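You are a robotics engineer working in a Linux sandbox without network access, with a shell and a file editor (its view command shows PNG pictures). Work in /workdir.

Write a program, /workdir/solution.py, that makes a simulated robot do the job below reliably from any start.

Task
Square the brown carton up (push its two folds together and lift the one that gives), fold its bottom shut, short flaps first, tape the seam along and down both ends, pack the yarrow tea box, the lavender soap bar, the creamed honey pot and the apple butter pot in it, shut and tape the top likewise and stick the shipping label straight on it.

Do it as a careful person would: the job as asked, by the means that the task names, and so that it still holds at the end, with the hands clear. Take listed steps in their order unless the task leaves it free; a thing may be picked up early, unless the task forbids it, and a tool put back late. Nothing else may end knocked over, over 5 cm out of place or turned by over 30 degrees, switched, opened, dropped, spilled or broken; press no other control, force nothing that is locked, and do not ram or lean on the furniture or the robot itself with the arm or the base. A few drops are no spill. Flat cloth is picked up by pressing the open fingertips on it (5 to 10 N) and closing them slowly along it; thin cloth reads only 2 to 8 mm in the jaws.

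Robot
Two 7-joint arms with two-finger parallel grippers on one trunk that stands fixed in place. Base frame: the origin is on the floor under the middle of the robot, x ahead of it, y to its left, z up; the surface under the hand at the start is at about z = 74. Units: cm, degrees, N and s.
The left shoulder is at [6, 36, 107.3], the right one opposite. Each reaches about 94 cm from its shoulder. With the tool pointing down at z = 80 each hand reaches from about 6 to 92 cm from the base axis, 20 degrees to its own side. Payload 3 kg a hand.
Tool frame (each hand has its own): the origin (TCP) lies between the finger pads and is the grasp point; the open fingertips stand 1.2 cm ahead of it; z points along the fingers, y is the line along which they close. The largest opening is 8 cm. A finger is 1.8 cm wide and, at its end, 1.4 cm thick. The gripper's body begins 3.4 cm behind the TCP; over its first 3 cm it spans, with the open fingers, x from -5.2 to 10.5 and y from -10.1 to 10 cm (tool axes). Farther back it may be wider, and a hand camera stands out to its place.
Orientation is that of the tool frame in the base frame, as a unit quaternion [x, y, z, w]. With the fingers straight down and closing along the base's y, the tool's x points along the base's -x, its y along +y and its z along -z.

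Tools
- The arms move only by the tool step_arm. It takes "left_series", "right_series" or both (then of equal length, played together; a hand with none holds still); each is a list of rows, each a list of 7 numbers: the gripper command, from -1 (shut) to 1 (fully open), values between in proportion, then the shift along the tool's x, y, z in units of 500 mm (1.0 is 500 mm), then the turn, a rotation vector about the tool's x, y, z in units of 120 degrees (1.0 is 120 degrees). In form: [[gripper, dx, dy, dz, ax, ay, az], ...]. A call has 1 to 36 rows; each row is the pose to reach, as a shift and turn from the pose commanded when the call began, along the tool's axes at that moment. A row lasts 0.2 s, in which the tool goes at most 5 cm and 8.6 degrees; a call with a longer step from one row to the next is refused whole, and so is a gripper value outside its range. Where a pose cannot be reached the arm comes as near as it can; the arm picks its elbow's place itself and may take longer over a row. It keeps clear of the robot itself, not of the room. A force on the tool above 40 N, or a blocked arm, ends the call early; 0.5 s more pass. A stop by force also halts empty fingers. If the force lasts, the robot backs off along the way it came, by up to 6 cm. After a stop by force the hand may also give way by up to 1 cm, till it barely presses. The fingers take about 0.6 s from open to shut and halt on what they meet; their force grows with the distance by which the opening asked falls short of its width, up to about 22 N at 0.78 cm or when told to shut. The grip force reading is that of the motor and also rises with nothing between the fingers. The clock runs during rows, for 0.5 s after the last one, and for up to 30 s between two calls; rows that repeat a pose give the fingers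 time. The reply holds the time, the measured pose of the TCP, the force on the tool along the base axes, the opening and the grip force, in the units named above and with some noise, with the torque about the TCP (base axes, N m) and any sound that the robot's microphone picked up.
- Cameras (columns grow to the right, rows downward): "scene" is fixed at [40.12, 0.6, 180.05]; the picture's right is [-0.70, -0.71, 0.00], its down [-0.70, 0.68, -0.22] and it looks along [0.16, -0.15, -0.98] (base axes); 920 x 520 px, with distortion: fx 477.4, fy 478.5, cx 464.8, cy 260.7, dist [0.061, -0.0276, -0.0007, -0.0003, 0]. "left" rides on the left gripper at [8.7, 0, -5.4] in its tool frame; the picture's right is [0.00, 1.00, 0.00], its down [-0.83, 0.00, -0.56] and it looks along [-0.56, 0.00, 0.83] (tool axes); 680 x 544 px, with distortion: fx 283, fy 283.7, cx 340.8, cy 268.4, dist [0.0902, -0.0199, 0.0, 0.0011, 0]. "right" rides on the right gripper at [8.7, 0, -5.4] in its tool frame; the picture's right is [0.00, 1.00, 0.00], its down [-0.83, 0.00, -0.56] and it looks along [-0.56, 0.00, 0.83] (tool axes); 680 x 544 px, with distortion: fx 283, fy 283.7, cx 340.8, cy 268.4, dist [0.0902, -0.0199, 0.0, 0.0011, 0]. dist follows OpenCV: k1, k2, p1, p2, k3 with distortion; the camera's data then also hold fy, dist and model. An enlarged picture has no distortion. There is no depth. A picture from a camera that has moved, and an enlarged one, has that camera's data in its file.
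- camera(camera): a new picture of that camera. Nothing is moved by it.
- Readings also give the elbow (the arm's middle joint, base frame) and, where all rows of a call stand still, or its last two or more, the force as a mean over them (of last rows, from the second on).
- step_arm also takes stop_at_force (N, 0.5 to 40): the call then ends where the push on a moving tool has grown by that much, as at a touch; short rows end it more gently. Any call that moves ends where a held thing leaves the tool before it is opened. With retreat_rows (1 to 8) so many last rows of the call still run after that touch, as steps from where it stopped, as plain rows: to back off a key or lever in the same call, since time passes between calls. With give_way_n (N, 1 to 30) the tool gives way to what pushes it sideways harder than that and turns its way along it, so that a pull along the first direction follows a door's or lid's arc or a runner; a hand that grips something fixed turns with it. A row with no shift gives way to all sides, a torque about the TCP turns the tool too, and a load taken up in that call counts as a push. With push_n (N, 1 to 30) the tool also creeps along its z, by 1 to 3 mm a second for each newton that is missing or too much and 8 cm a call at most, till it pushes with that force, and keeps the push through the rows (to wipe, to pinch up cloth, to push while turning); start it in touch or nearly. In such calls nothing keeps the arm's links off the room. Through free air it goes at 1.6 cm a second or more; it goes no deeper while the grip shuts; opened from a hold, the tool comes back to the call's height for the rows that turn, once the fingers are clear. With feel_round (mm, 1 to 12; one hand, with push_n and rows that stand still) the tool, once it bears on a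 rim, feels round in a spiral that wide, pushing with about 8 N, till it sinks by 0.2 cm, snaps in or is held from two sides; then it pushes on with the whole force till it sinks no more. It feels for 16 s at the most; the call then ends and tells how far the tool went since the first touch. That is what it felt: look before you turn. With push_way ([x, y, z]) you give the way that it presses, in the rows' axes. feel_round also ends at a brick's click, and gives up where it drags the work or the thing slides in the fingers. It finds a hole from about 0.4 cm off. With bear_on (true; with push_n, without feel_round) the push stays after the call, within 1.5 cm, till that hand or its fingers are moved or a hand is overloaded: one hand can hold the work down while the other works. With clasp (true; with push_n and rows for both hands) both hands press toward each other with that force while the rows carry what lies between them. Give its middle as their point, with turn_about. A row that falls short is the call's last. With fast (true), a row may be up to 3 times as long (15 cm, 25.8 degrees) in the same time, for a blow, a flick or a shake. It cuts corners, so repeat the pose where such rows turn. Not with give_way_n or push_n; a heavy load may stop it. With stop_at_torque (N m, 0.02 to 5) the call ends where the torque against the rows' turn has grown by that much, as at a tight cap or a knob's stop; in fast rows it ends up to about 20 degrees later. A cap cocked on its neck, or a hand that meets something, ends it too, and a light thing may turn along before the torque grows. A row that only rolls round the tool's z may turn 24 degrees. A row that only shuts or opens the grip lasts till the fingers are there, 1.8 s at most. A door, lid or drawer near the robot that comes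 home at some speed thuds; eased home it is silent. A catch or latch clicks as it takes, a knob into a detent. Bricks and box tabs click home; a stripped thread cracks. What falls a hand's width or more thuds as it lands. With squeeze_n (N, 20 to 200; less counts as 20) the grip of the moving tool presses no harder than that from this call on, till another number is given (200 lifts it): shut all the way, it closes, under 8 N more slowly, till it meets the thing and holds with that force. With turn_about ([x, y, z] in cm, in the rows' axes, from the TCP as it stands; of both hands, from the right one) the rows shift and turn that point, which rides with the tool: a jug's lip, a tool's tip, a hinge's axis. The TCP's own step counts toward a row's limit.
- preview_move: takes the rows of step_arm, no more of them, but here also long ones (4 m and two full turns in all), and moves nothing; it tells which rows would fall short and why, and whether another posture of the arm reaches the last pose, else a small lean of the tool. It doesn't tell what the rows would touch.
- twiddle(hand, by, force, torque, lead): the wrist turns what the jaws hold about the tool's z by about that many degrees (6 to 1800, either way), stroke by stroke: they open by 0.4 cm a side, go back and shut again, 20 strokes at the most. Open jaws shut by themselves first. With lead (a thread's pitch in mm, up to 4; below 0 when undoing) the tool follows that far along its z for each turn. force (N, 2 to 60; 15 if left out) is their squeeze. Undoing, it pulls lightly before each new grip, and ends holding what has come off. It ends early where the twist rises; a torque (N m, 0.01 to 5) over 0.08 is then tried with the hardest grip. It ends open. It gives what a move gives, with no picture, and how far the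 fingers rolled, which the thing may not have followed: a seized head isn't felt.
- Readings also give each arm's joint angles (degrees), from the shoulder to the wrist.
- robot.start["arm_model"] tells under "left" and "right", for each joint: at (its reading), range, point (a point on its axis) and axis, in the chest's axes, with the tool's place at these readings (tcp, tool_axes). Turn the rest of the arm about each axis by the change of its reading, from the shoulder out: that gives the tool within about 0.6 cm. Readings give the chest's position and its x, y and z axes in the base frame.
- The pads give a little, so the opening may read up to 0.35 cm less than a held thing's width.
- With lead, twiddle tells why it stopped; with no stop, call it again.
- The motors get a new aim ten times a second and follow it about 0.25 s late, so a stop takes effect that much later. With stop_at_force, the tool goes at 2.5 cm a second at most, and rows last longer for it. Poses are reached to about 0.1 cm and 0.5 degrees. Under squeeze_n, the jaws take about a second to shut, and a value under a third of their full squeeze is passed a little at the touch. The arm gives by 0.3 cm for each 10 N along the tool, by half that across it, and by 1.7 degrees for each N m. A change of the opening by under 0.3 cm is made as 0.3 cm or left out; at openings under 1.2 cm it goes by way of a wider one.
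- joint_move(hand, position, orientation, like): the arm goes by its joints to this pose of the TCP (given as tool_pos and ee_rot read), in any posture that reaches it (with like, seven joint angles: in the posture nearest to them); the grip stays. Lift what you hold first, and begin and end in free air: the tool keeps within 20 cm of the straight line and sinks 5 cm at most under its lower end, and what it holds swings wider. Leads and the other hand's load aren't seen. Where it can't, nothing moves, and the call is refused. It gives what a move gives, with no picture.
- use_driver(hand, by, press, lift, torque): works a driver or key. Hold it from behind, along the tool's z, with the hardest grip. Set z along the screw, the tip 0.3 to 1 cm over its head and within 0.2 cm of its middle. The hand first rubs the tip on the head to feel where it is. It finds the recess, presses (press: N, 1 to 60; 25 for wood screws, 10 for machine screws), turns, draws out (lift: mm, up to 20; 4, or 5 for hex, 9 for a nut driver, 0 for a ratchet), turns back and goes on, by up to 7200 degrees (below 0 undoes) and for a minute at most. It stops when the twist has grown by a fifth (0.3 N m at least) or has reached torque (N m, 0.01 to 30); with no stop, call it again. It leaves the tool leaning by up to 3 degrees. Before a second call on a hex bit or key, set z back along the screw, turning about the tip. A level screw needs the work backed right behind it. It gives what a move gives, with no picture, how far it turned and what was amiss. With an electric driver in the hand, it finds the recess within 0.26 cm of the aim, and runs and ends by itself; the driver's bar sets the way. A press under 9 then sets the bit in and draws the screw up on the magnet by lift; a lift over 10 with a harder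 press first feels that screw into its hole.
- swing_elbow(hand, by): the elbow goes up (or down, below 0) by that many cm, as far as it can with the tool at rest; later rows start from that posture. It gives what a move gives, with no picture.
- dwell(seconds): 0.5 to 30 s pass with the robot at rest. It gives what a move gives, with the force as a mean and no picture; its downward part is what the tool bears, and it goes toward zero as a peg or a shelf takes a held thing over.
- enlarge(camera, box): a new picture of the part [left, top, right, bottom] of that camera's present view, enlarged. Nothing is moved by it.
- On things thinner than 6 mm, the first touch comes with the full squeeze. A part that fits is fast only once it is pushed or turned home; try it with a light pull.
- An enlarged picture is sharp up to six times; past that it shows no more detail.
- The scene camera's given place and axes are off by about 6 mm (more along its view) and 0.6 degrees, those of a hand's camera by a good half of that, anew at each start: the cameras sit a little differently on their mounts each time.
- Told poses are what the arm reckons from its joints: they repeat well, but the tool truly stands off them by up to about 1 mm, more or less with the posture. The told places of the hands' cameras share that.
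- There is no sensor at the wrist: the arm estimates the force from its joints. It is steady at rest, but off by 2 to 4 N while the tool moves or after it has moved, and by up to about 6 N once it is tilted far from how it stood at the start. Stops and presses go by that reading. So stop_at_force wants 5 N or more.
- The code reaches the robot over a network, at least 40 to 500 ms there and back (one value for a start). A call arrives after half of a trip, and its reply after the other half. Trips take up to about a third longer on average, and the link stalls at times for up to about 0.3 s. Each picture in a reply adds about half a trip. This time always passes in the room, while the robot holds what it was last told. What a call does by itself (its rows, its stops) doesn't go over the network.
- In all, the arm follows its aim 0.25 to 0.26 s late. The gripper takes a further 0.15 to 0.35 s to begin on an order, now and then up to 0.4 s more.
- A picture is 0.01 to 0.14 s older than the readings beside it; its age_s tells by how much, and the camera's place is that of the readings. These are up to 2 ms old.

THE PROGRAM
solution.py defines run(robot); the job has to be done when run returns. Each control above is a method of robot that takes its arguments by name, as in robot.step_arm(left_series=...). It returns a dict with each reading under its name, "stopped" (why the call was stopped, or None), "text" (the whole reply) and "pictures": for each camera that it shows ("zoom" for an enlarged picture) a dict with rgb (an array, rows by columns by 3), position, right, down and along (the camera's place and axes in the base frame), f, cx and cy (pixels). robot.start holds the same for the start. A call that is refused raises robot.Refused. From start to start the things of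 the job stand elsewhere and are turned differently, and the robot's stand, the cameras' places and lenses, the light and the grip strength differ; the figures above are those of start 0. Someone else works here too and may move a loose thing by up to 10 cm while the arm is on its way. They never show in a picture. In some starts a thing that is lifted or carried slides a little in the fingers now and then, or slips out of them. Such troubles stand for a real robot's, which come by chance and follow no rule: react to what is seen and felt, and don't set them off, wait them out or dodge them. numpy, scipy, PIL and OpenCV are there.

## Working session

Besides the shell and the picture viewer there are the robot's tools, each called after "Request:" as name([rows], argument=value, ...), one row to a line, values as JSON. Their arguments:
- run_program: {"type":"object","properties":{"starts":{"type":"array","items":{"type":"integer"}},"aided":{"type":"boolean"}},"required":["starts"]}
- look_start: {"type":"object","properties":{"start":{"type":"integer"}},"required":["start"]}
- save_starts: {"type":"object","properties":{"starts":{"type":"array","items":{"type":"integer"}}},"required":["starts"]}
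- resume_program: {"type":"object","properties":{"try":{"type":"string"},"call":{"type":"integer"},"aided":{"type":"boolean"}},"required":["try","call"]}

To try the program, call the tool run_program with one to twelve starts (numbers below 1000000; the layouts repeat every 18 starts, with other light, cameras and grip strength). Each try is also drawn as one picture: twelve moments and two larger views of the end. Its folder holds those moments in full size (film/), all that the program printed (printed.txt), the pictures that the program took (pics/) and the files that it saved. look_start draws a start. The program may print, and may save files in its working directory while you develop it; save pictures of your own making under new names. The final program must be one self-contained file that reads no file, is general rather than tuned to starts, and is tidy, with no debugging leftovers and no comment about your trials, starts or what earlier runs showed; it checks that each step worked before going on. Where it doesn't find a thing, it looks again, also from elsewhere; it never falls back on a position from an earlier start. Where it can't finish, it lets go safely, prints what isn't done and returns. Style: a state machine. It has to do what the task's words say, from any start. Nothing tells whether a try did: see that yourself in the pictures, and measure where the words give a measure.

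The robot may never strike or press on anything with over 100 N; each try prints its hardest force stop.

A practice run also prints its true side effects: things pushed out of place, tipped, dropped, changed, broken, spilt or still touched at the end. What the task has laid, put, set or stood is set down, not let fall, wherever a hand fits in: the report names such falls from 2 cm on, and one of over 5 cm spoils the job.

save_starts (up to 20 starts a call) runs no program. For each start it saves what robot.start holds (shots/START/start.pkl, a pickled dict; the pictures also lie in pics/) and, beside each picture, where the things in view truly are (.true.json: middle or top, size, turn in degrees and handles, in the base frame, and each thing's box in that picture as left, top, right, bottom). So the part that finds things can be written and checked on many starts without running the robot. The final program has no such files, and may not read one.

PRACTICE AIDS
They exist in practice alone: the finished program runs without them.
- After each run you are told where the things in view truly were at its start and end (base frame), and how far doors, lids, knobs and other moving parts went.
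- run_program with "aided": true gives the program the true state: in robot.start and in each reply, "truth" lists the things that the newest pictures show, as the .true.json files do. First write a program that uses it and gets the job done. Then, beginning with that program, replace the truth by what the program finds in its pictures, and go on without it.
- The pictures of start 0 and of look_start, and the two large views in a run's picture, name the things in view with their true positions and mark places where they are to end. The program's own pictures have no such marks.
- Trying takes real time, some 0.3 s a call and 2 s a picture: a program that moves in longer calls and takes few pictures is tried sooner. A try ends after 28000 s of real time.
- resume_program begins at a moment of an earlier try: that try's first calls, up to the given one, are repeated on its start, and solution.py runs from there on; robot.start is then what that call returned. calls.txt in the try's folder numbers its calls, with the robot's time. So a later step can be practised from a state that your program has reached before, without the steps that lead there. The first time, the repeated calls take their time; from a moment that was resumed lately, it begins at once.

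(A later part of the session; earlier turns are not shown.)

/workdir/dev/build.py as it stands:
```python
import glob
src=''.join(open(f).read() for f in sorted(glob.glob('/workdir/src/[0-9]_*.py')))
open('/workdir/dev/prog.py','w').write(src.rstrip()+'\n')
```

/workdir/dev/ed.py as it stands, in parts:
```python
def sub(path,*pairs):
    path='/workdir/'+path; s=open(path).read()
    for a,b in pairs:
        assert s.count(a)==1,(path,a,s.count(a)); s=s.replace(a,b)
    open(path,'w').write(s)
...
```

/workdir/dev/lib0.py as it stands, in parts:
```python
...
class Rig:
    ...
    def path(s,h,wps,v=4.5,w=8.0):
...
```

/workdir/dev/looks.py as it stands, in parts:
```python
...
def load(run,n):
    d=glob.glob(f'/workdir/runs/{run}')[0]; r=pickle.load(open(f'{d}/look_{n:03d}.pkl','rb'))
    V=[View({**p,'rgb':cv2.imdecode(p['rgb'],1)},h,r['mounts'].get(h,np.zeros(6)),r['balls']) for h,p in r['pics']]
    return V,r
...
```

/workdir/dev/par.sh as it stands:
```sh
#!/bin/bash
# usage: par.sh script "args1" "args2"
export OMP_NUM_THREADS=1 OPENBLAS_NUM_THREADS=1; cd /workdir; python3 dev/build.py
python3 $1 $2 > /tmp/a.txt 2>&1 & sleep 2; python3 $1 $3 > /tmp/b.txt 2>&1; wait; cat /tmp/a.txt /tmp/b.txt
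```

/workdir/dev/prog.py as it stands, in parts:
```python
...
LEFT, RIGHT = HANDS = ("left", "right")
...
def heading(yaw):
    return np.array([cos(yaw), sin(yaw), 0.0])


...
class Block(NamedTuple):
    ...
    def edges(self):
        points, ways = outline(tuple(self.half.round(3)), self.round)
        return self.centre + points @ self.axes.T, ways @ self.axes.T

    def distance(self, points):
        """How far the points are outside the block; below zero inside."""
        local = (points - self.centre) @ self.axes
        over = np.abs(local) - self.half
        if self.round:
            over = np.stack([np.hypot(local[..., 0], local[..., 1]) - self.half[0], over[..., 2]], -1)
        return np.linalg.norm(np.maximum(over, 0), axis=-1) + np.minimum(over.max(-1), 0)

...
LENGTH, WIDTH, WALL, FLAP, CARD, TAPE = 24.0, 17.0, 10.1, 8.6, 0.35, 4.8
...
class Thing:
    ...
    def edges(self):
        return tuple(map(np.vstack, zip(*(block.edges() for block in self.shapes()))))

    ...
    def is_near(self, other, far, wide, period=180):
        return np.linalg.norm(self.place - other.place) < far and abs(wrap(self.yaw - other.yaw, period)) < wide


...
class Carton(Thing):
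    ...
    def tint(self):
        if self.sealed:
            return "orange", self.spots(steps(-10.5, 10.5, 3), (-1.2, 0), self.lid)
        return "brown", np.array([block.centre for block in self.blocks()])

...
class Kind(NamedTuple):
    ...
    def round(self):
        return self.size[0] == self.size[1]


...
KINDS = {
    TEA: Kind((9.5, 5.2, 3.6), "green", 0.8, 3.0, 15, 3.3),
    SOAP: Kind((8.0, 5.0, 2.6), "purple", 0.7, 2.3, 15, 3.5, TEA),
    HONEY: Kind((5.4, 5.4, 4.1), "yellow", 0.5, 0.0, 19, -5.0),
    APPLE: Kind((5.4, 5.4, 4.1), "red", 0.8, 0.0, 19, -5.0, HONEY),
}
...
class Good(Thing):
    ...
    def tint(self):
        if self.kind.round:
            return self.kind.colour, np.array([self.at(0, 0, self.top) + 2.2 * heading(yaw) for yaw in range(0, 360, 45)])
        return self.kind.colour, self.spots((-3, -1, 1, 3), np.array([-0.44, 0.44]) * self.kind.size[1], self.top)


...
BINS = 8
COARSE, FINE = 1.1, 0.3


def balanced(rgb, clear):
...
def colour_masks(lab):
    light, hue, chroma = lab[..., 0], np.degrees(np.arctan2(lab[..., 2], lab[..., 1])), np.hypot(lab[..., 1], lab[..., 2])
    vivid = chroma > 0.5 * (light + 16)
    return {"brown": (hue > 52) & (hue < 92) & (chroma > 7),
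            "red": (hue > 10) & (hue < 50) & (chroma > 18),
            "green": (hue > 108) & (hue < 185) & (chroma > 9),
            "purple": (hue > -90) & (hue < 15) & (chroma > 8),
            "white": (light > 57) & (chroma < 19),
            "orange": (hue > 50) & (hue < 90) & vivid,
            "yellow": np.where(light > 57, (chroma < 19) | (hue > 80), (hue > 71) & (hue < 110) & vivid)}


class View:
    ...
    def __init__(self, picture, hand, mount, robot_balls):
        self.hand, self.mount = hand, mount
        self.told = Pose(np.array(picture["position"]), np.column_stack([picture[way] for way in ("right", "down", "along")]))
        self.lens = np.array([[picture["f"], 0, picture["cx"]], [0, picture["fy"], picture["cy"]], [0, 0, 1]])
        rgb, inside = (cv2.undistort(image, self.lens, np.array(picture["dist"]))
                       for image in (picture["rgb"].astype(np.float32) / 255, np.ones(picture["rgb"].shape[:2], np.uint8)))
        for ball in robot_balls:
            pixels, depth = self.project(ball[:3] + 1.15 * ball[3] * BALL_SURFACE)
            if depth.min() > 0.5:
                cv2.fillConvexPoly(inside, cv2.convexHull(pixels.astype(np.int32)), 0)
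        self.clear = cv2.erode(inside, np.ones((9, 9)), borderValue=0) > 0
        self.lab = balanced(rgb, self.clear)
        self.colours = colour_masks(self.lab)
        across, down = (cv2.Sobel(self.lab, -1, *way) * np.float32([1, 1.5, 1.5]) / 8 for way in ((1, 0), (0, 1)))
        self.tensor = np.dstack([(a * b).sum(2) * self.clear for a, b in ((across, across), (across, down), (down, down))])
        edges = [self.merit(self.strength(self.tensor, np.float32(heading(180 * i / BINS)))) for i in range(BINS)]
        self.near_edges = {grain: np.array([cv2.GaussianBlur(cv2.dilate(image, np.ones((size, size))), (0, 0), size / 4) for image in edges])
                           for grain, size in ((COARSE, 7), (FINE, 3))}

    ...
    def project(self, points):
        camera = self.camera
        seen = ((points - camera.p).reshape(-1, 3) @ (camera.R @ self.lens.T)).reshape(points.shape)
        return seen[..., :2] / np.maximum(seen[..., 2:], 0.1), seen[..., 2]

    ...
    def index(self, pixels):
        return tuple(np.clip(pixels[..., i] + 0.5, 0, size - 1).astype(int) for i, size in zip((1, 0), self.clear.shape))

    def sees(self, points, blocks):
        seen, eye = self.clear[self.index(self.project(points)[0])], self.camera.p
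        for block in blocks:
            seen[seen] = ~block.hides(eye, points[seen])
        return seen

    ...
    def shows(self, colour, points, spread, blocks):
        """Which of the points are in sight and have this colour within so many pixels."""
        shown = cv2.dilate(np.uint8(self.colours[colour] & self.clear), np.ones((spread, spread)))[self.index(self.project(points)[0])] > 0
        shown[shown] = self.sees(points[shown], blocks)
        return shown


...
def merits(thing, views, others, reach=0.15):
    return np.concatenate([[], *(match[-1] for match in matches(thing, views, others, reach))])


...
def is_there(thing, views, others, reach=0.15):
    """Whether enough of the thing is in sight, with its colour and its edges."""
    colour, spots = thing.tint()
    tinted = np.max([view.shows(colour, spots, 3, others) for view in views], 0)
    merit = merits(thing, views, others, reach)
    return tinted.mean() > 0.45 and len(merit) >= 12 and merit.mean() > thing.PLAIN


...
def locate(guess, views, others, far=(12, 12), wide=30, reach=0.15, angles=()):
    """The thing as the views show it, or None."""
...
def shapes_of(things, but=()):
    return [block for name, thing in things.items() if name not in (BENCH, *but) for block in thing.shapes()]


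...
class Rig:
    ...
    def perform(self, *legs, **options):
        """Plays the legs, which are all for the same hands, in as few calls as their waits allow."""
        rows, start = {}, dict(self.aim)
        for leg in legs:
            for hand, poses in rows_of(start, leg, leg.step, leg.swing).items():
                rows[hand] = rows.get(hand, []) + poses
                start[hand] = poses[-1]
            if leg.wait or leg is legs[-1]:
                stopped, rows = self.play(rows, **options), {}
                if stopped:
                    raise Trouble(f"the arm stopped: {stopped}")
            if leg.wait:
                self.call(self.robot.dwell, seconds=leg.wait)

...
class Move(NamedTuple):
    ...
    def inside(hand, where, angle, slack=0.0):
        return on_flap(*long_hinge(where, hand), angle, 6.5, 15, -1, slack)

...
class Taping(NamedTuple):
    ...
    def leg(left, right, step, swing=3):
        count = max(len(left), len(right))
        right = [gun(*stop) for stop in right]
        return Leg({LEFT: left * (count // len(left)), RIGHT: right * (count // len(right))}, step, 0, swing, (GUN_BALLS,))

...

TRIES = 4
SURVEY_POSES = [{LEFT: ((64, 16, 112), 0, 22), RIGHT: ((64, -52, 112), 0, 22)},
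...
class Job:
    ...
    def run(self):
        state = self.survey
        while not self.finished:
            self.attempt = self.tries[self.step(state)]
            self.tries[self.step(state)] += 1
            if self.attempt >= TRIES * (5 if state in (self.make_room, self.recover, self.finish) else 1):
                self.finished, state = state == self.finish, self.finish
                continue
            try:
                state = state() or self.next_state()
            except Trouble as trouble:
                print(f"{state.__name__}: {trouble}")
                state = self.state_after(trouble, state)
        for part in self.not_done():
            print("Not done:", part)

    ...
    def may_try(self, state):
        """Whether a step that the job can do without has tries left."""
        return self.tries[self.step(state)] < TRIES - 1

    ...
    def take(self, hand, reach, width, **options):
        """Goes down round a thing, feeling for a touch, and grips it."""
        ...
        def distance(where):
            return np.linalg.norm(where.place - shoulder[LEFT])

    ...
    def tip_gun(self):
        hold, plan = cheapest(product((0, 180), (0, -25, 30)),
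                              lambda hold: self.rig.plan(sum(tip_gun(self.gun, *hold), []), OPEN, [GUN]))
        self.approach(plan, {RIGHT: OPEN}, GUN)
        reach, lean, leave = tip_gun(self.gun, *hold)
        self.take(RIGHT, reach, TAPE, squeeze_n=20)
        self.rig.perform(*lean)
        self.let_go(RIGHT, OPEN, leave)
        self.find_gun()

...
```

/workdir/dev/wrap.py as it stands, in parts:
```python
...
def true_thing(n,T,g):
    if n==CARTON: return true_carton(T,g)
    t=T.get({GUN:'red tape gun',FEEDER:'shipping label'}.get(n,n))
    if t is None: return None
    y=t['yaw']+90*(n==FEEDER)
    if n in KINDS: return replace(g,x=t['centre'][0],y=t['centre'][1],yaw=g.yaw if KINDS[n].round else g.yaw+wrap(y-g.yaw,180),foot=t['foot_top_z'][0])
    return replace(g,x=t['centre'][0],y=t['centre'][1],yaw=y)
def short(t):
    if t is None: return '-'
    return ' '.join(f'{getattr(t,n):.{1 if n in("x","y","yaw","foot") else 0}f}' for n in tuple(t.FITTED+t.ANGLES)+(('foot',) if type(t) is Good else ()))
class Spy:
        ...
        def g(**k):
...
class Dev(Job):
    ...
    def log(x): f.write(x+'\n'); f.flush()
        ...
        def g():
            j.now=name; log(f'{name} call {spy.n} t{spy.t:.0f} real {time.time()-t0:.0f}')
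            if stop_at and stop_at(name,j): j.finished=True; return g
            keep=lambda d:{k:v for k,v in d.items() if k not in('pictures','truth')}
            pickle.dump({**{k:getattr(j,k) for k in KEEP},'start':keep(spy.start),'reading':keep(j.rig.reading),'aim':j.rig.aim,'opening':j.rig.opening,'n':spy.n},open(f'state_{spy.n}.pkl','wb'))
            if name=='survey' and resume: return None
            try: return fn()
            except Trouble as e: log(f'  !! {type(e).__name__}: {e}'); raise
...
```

```bash
cd /workdir; cat > dev/slips2.py <<'EOF'
import sys,glob,re,pickle; sys.path.insert(0,'/workdir/dev')
from wrap import *
for d in sorted(glob.glob('runs/'+sys.argv[1]+'_start*')):
    try: L=open(d+'/log.txt').read().splitlines()
    except: continue
    state=''
    for i,l in enumerate(L):
        if not l.startswith(' '): state=l.split()[0]
        if ('slipped' in l or 'missed' in l or 'came down' in l) and state in('pack','make_room'):
            n=int(L[i+1].split()[2])
            st=pickle.load(open(f'{d}/state_{n}.pkl','rb')); r=st['reading']; name=st['in_way'] if state=='make_room' else list(KINDS)[len(st['packed'])]; land=None
            for f in sorted(glob.glob(d+'/look_*.pkl')):
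                k=pickle.load(open(f,'rb'))
                if k['call']>n and name in k['T']: t=k['T'][name]; land=(t['centre'],t['yaw'],t.get('tilt')); break
            print(d[5:],state,n,l[5:25],name[:6],np.round(r['left_tool_pos']),'from',short(st['things'][name]),'->',land)
EOF
python3 dev/slips2.py '0[56]*'; python3 dev/looks.py 065_start74 38:cream; cp dev/m0.jpg /tmp/a.jpg; python3 dev/looks.py 065_start85 35:cream; python3 -c "
import cv2,numpy as np; cv2.imwrite('dev/m0.jpg',np.vstack([cv2.imread('/tmp/a.jpg'),cv2.imread('dev/m0.jpg')]))"
```

```text
055_start49 pack 255 Lost: a thing has sl creame [47. 29. 90.] from 46.9 29.4 74.0 -> ([49.1, 28.5, 76.0], 165.0, 0)
055_start55 pack 186 Trouble: the fingers lavend [56. 18. 78.] from 57.5 16.4 -47.8 74.0 -> ([61.3, 21.6, 75.3], -47.0, 0)
065_start74 pack 187 Lost: a thing has sl yarrow [49.  9. 90.] from 51.9 7.7 -26.0 74.0 -> ([50.5, 8.6, 75.8], 154.0, 0)
065_start82 pack 253 Lost: a thing has sl apple  [46. 28. 96.] from 46.4 28.2 74.0 -> ([47.2, 29.5, 76.0], 143.0, 0)
065_start84 make_room 18 Lost: a thing has sl yarrow [61. -2. 86.] from 61.6 -0.3 -70.7 74.0 -> ([61.8, -1.0, 75.8], 110.0, 0)
065_start84 pack 256 Lost: a thing has sl lavend [65. 11. 92.] from 62.4 11.8 -14.7 74.0 -> ([66.2, 10.4, 75.3], 175.0, 0)
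065_start87 make_room 42 Trouble: the fingers creame [69.  6. 78.] from 68.7 6.1 74.0 -> ([73.1, 1.8, 76.0], 107.0, 0)
```

View /workdir/dev/m0.jpg

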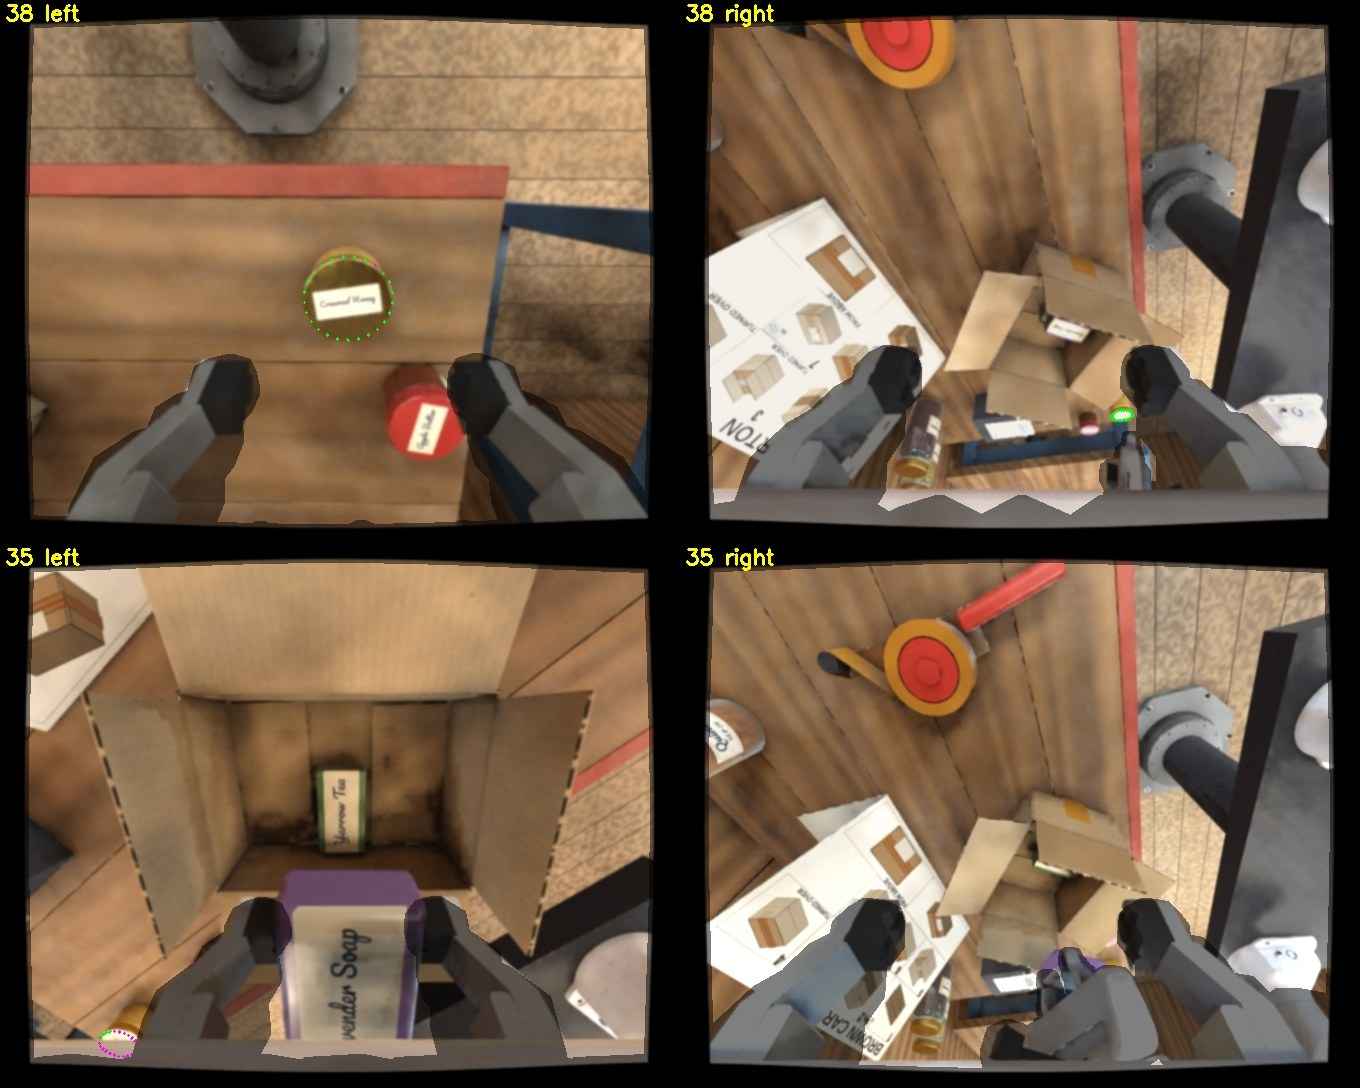

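```bash
cd /workdir; cat > dev/hon.py <<'EOF'
import sys; sys.path.insert(0,'/workdir/dev')
from looks import *
import os
out=[]
for d in sys.argv[1:]:
  for f in sorted(glob.glob(f'runs/{d}/look_*.pkl')):
    r=pickle.load(open(f,'rb'))
    if r['state'] not in('pack','make_room','survey','recover') or HONEY not in r['T']: continue
    t=r['T'][HONEY]; g=Good(*t['centre'][:2],0,HONEY,t['foot_top_z'][0])
    if g.foot>74.6: continue
    V,r=load(d,int(f[-7:-4])); o=shapes_of(r['things'],[HONEY]); sp=g.tint()[1]
    for v in V:
        px,dep=v.project(sp)
        if v.sees(sp,o).all() and 0<dep.min() and dep.max()<50:
            lab=v.lab[v.index(px)]; L=lab[:,0]; hue=np.degrees(np.arctan2(lab[:,2],lab[:,1])); C=np.hypot(lab[:,1],lab[:,2])
            ring=np.array([g.at(0,0,74)+6*heading(a) for a in range(0,360,30)]); rl=np.median(v.lab[v.index(v.project(ring)[0])],0)
            s=v.shows('yellow',sp,3,o).mean()
            out.append(s)
            if s<.7: print(d,f[-7:-4],v.hand,r['state'],f'd{dep.mean():.0f} shown {s:.2f} L{np.median(L):.0f} hue{np.median(hue):.0f} C{np.median(C):.0f} ratio {np.median(C/(L+16)):.2f} | table L{rl[0]:.0f} hue{np.degrees(np.arctan2(rl[2],rl[1])):.0f} ratio {np.hypot(*rl[1:])/(rl[0]+16):.2f} merit {merits(g,[v],o).mean():.2f}')
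print(len(out),np.mean(np.array(out)>.45))
EOF
dev/par.sh dev/hon.py "065_start74 065_start77 065_start85 065_start73 064_start86 064_start78" "065_start87 065_start84 065_start82 065_start83 064_start76 064_start81"
```

```text
53 1.0
065_start84 038 left pack d16 shown 0.50 L34 hue69 C33 ratio 0.65 | table L43 hue68 ratio 0.45 merit 0.86
064_start76 024 left pack d21 shown 0.38 L35 hue66 C38 ratio 0.73 | table L37 hue66 ratio 0.39 merit 0.74
65 0.9846153846153847
```

```bash
cd /workdir/dev; python3 - <<'EOF'
from ed import *
sub('src/3_vision.py',
('''    vivid = chroma > 0.5 * (light + 16)
''','''    vividness = chroma / (light + 16)
    gold = (hue < 110) & (vividness > np.where(hue > 71, 0.5, 0.58)) & (hue > 63)
'''),
('(hue < 90) & vivid,','(hue < 90) & (vividness > 0.5),'),
('(chroma < 19) | (hue > 80), (hue > 71) & (hue < 110) & vivid)}','(chroma < 19) | (hue > 80), gold)}'),
('''        for ball in robot_balls:
''','''        inside[int(picture["cy"] + PALM_IN_VIEW * picture["fy"]):] = 0
        for ball in robot_balls:
'''),
('''COARSE, FINE = 1.1, 0.3
''','''COARSE, FINE = 1.1, 0.3
PALM_IN_VIEW = 0.77  # the tangent of the angle under the camera's axis from which its own gripper fills the picture
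'''),
('''    """Whether enough of the thing is in sight, with its colour and its edges."""
    colour, spots = thing.tint()
''','''    """Whether enough of the thing is in sight, with its colour and its edges, and no other is known to be there."""
    colour, spots = thing.tint()
    if any(block.distance(spots).mean() < 0.5 for block in others):
        return False
'''))
sub('src/4_arms.py',('seconds=leg.wait','seconds=min(leg.wait, 30)'))
sub('src/6_job.py',('TRIES = 4','TRIES = 6'),('TRIES * (5 if state','TRIES * (4 if state'),('self.take(RIGHT, reach, TAPE, squeeze_n=20)','self.take(RIGHT, reach, 5.3, squeeze_n=20)'),('< TRIES - 1','< TRIES - 2'))
EOF
cd /workdir; python3 dev/build.py; cat > dev/re.py.tmp <<'EOF'
EOF
rm dev/re.py.tmp; cat > dev/relook.py <<'EOF'
# replays the logged looks of goods with the present code
import sys; sys.path.insert(0,'/workdir/dev')
from looks import *
import re as regex
n=bad=0
for d in sys.argv[1:]:
    for l in open(f'runs/{d}/log.txt'):
        m=regex.match(r'  look (\d+) (yarrow|lavend|creame|apple |tape g|label )',l)
        if not m: continue
        V,r=load(d,int(m[1])); name=[k for k in r['things'] if k.startswith(m[2])][0]; g=r['things'][name]; tr=true_thing(name,r['T'],g)
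        f=locate(g,V,shapes_of(r['things'],[name])); n+=1
        if tr and (not f or not f.is_near(tr,.7,3 if 'yaw' in g.FITTED else 999)): bad+=1; print(d,m[1],name,short(f),'|',short(tr),'| was',l.strip()[-60:])
print(n,bad)
EOF
dev/par.sh dev/relook.py "065_start74 065_start77 065_start85 065_start73 064_start86" "065_start87 065_start84 065_start82 065_start83 064_start76"; python3 -m pyflakes dev/prog.py 2>&1 | head; awk 'length>125' dev/prog.py | wc -l; awk 'length>120' dev/prog.py | wc -l
```

```text
065_start85 35 creamed honey pot 47.6 22.0 74.0 | 46.9 29.4 74.0 | was 35 creame seen 47.6 21.8 74.0 | true 46.9 29.4 74.0 | 6s BAD
93 1
065_start84 59 tape gun - | 63.3 -82.9 1.0 | was e g seen 60.5 -69.5 10.3 | true 63.3 -82.9 1.0 | 6s LOST BAD
065_start84 62 tape gun - | 63.3 -82.9 1.0 | was e g seen 60.5 -69.5 10.3 | true 63.3 -82.9 1.0 | 5s LOST BAD
065_start84 66 tape gun - | 63.3 -82.9 1.0 | was e g seen 60.5 -69.5 10.3 | true 63.3 -82.9 1.0 | 4s LOST BAD
065_start84 70 tape gun - | 63.3 -82.9 1.0 | was e g seen 60.5 -69.5 10.3 | true 63.3 -82.9 1.0 | 4s LOST BAD
94 4
python3.13: No module named pyflakes
44
76
```

```bash
cd /workdir; python3 - <<'EOF'
import ast,re,collections
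s=open('dev/prog.py').read(); t=ast.parse(s)
names=set()
for n in ast.walk(t):
    if isinstance(n,(ast.FunctionDef,ast.ClassDef)): names.add(n.name)
    elif isinstance(n,ast.Name) and isinstance(n.ctx,ast.Store): names.add(n.id)
    elif isinstance(n,ast.Attribute) and isinstance(n.ctx,ast.Store): names.add(n.attr)
    elif isinstance(n,ast.alias): names.add(n.asname or n.name)
    elif isinstance(n,ast.arg): names.add(n.arg)
used=collections.Counter([n.id for n in ast.walk(t) if isinstance(n,ast.Name) and isinstance(n.ctx,ast.Load)]+[n.attr for n in ast.walk(t) if isinstance(n,ast.Attribute) and isinstance(n.ctx,ast.Load)])
print([n for n in names if not used[n]])
for f in ast.walk(t):
    if isinstance(f,ast.FunctionDef):
        st={n.id for n in ast.walk(f) if isinstance(n,ast.Name) and isinstance(n.ctx,ast.Store)}|{a.arg for a in f.args.args}; ld={n.id for n in ast.walk(f) if isinstance(n,ast.Name) and isinstance(n.ctx,ast.Load)}
        if st-ld-{'_','self'}: print(f.name,st-ld-{'_','self'})
EOF
for f in src/*.py; do awk -v f=$(basename $f | cut -c1) 'length>120 {print f":"NR": "$0}' $f; done
```

```text
['down_near_end', 'on_near_end', '_']
2:80:         spans = {"corner": (2, 122, 4) if self.stance == LYING else (75, 105, 5), "right": (-78, 60, 6), "left": (-78, 60, 6)}
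2:178:             return self.kind.colour, np.array([self.at(0, 0, self.top) + 2.2 * heading(yaw) for yaw in range(0, 360, 45)])
2:245:         return [Block(self.at(0, 0, TABLE) + way * self.SLOPE / 2, np.column_stack([self.aside, way, np.cross(self.aside, way)]),
3:11:     brown = clear & (rgb[..., 0] > 1.12 * rgb[..., 1]) & (rgb[..., 0] < 1.7 * rgb[..., 1]) & (rgb[..., 1] > 1.12 * rgb[..., 2])
3:17:     light, hue, chroma = lab[..., 0], np.degrees(np.arctan2(lab[..., 2], lab[..., 1])), np.hypot(lab[..., 1], lab[..., 2])
3:34:         self.told = Pose(np.array(picture["position"]), np.column_stack([picture[way] for way in ("right", "down", "along")]))
3:37:                        for image in (picture["rgb"].astype(np.float32) / 255, np.ones(picture["rgb"].shape[:2], np.uint8)))
3:47:         self.tensor = np.dstack([(a * b).sum(2) * self.clear for a, b in ((across, across), (across, down), (down, down))])
3:49:         self.near_edges = {grain: np.array([cv2.GaussianBlur(cv2.dilate(image, np.ones((size, size))), (0, 0), size / 4) for image in edges])
3:54:         return Pose(self.told.p + self.told.R @ self.mount[:3], self.told.R @ Rotation.from_rotvec(self.mount[3:], degrees=True).as_matrix())
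3:66:         return tuple(np.clip(pixels[..., i] + 0.5, 0, size - 1).astype(int) for i, size in zip((1, 0), self.clear.shape))
3:95:         line = (pixels[:, None] + shares[:, None] * (normals * (reach * scale + 1)[:, None])[:, None]).astype(np.float32)
3:103:         shown = cv2.dilate(np.uint8(self.colours[colour] & self.clear), np.ones((spread, spread)))[self.index(self.project(points)[0])] > 0
3:128:         found = [list(matches(thing, views, others + [block for other in things if other is not thing for block in other.shapes()], reach))
3:136:             return [replace(thing, **{name: getattr(thing, name) + next(values) * (1 if name in ("x", "y", "foot") else 6)
3:143:                 parts += [((view.project(points[seen])[0] - pixels) * normals).sum(1) * merit for view, seen, pixels, normals, merit in own]
3:169:         ranked += [(score[i], replace(guess, x=places[i, 0], y=places[i, 1], yaw=guess.yaw + yaw)) for i in np.argsort(-score)[:50]]
3:210:     fits = [settle(start, views, others, angles) for start in [guess] + distinct(sorted(close, key=lambda entry: -entry[0]), 3)]
3:218:     ends = [np.array([carton.at(end * (LENGTH / 2 + CARD), 0, carton.lid - down) for down in (1, 2, 3)]) for end in (1, -1)]
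3:219:     return all(np.max([view.shows("orange", spots, 3, carton.blocks()) for view in views], 0).mean() > 0.9 for spots in (seam, *ends))
3:248:                         FEEDER: (Feeder(x + 8, y, 0), (20, 65), 90), CARTON: (Carton(x - 4, y, -90), (16, 30), 45)}[name]
3:261:             thing = (name in guesses and locate(guesses[name], views, others, (2, 2), 10)) or search_bench(name, bench, views, others, reach)
3:264:         things = dict(zip(things, refine(list(things.values()), views, [], (0.9, 0.6, 0.4, 0.25, 0.15), list(mounts.values()))))
4:77:             change = (lever @ np.linalg.solve(np.swapaxes(lever, 1, 2) @ lever + 1e-3 * np.eye(6), miss[..., None]))[..., 0]
4:108:         centres = np.stack([shoulder - 14 * Z, shoulder, *(shoulder + share * (upper - shoulder) for share in (0.28, 0.55, 0.82)),
4:161:             balls += [carried(hand_balls(opening, leg.load * (hand == RIGHT)), *map(np.array, zip(*poses))).reshape(-1, 4)]
4:185:         return Pose(np.array(self.reading[hand + "_tool_pos"]), Rotation.from_quat(self.reading[hand + "_ee_rot"]).as_matrix())
4:202:         return self.arms[hand].balls(self.posture(hand) if q is None else q, hand_balls(self.width(hand), self.load[hand]))
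4:220:         """Picks the postures in which to begin the legs, with the carton as it is or as given. An arm that takes no part rests."""
4:233:                     + 0.4 * np.linalg.norm(courses[:, 0] - now, axis=1) + 0.4 * np.abs(np.diff(courses, axis=1)).max(2).sum(1))
4:285:         if "left the tool" in str(self.reading["stopped"]) or any(self.width(hand) < width - 0.8 for hand, width in self.held.items()):
4:301:                 done = np.argmin(sum(np.array([self.aim[hand].rows_to(pose, 0.1, 0.5) for pose in poses]) for hand, poses in part.items()))
5:48:     return Pose.placing(FINGER_EDGE, carton.at(shift - LENGTH / 2 - 0.4, 0, TABLE + height), leaning(-carton.ahead, -lean))
5:61:     squeeze = [fold(inward + harder, height) for inward, height in ((1.5, 0), (1.9, 0.7), (2.3, 1.4), (2.7, 2.1), (3.0, 2.8))]
5:69:             Leg({LEFT: [wide.raised(2), wide.raised(HOVER + 6)], RIGHT: [arc(20, 2).raised(2), arc(20, 2).raised(HOVER)]})]
5:74:     """The right fingers cradle the lifted fold and lead it over, past square, so that the carton springs back to square.
5:94:     legs = [Leg({LEFT: [wide.raised(HOVER + 6), wide.raised(2.5)], RIGHT: [cradle(gape, 1.2, HOVER + 2), cradle(gape, 1.2, 3)]}),
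5:96:             Leg({LEFT: [stop(angle) for angle in rise], RIGHT: [cradle(angle, -0.35, 0.15) for angle in rise]}, 1.0, swing=3),
5:107:     between them, and set it down at the height `put`. Start and goal are the middle of that line, and head across it."""
5:112:         return Pose.placing(np.array([-edge, 0, 1.2]), wall + edge * up, frame(inward * cos(pitch) - up * sin(pitch), x=-up))
5:142:     return Move(carton, goal, OPEN, roll(carton, carton.rim - under_rim, goal, TABLE + CARD + under_rim + 0.05, WIDTH / 2, 180, (13, -13)))
5:256:     """The gun is lifted by its handle's end until it hangs, swung so that it leans the other way, and laid down with its
5:267:     take, put, hanging = hand(gun.on_handle(grasp) + 0.3 * Z, 0), laying(90, 0), (np.array([(0, 2.5, 17, 8), (0, -3, 25, 4)]),)
5:272:             [Leg({RIGHT: [laying(lean, (90 - lean) / 20) for lean in steps(22, 85, 7)]}, 1.0), Leg({RIGHT: [put]}, 0.4)],
5:305:         return Leg({LEFT: left * (count // len(left)), RIGHT: right * (count // len(right))}, step, 0, swing, (GUN_BALLS,))
5:309:     far_corner = [(12.7, -2, 12), (12.7, -0.1, 12), (12.9, 0.9, 12), (12.4, 1.35, 15), (11.7, 1.3, 15), (11.5, 1.15, 15)]
5:331:     return Move(carton, replace(carton, sealed=True, **ALL_SHUT), OPEN, sum(tape_seam(carton), reach + lift) + lower, (CARTON, GUN))
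5:348:     """Gives the legs to reach for the good, to lift and bring it, to lower it and to leave it. A wide turn is made nearer
5:354:         return Pose(thing.place - kind.off_centre * heading(yaw) + (thing.top - kind.depth) * Z, leaning(-heading(yaw), lean))
5:360:     over = [Pose(lifted.toward(above, share).p + bow * sin(180 * share), leaning(-heading(yaw + share * (goal_yaw - yaw)), lean))
5:390:             [Leg({LEFT: [pinch.moved(up * Z - off * label.ahead) for off, up in ((1, 1), (2, 3), (3, 6), (5, 10))]}, 0.6),
5:403:              Leg({LEFT: [tip(-0.3, 7.6, 40), tip(-1.8, 5.6, 47), tip(-2.9, 3.2, 54), tip(-3.1, 2.7, 55)]}, 0.6, swing=3)],
5:408:     """The shut fingers press the label down. Gives the legs to come, those to near, press and leave each spot, and those to go."""
6:42:     return [spread, fold_short_flaps(spread.goal), spread_long_flaps(replace(fold, stance=UPRIGHT, yaw=20), fold), fold_short_flaps(upright)]
6:46:     shut = [fold_long_flaps(replace(fold, stance=stance, **LONG_SPREAD, **SHORT_SHUT), tape) for stance in (INVERTED, UPRIGHT)]
6:60:     return [yaw for yaw in (range(-210, 91, 30) if good.kind.round else wrap(good.yaw, 180) + np.array([-180, 0, 180])) if -240 < yaw < 110]
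6:132:             self.in_way = next((name for name in KINDS if name not in self.put_off and not self.is_handy(self.things[name])), None)
6:139:             return self.turn if carton.stance == INVERTED else self.finish if self.pressed else self.press if self.label else self.stick
6:143:             return self.tape if min(carton.left, carton.right) > 37 and carton.lines_up_with(self.tape_site) else self.fold_long
6:157:             if isinstance(trouble, Blocked) and trouble.name == CARTON and self.carton.corner < 10 and self.may_try(self.move_aside):
6:174:         return [View(self.robot.camera(camera=hand)["pictures"][hand], hand, self.mounts[hand], balls) for hand in HANDS]
6:253:             costs = [self.cost_of(moves_at(site)) + 0.15 * np.linalg.norm(site.place - (start or site).place) for site in sites]
6:261:             tapes = [fold.put(fold.place + aside * heading((fold.yaw + 20) / 2 + 90), yaw=20) for aside in (0, -4, 4, -8)]
6:262:             for tape in ranked([site for site in tapes if site.x >= xs[0]], lambda site: taping_moves(fold, site, gun), fold)[:1]:
6:265:                     self.keep_out = room_for(opening_moves(flat, fold) + folding_moves(fold) + taping_moves(fold, tape, gun))
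6:271:         return cheapest(moving_ways(good), lambda way: self.rig.plan(carry(good, good, way)[0], jaws_for(good), [good.name]), 1)[1]
6:274:         """Whether a good that stands there is out of the way, and can be brought to the carton when it is to be packed."""
6:301:         self.work(lambda: [drag_flat(self.carton, site, lean, nearer) for nearer, lean in product((0, 4), (5, -3, -10))])
6:328:         """Takes the gun and lifts it, for a carton if one is given; afterwards lays it in its home and finds it there."""
6:356:         self.things[name] = nominal = HeldGood(*(planned.place + shift)[:2], planned.yaw, name, planned.foot + shift[2] - 0.15)
6:372:         others = [block for name, thing in self.things.items() if name not in (good.name, BENCH) for block in thing.blocks()]
6:377:                 places.append((0.08 * np.linalg.norm(place.place - good.place) - min(near, 5) - 0.5 * min(out, 4), place))
6:404:             holds = [(hand, 14 * side, yaw_of(good.place - shoulder[hand]) - 90 * side) for hand, side in product(HANDS, (1, -1))]
6:511:         """That the roller bears is told by the wrist's give or the sound of the tape on a wall, and by the force on the lid."""
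6:531:                                lambda: "rip" in rig.sounds or rig.give(RIGHT, ROLLER) @ carton.ahead < max(loose - 0.4, -0.55))
6:583:         self.rig.trail, self.label = [], Label(*self.carton.at(0, LABEL_ASIDE, 0)[:2], self.carton.yaw, self.carton.lid + 0.05)
```

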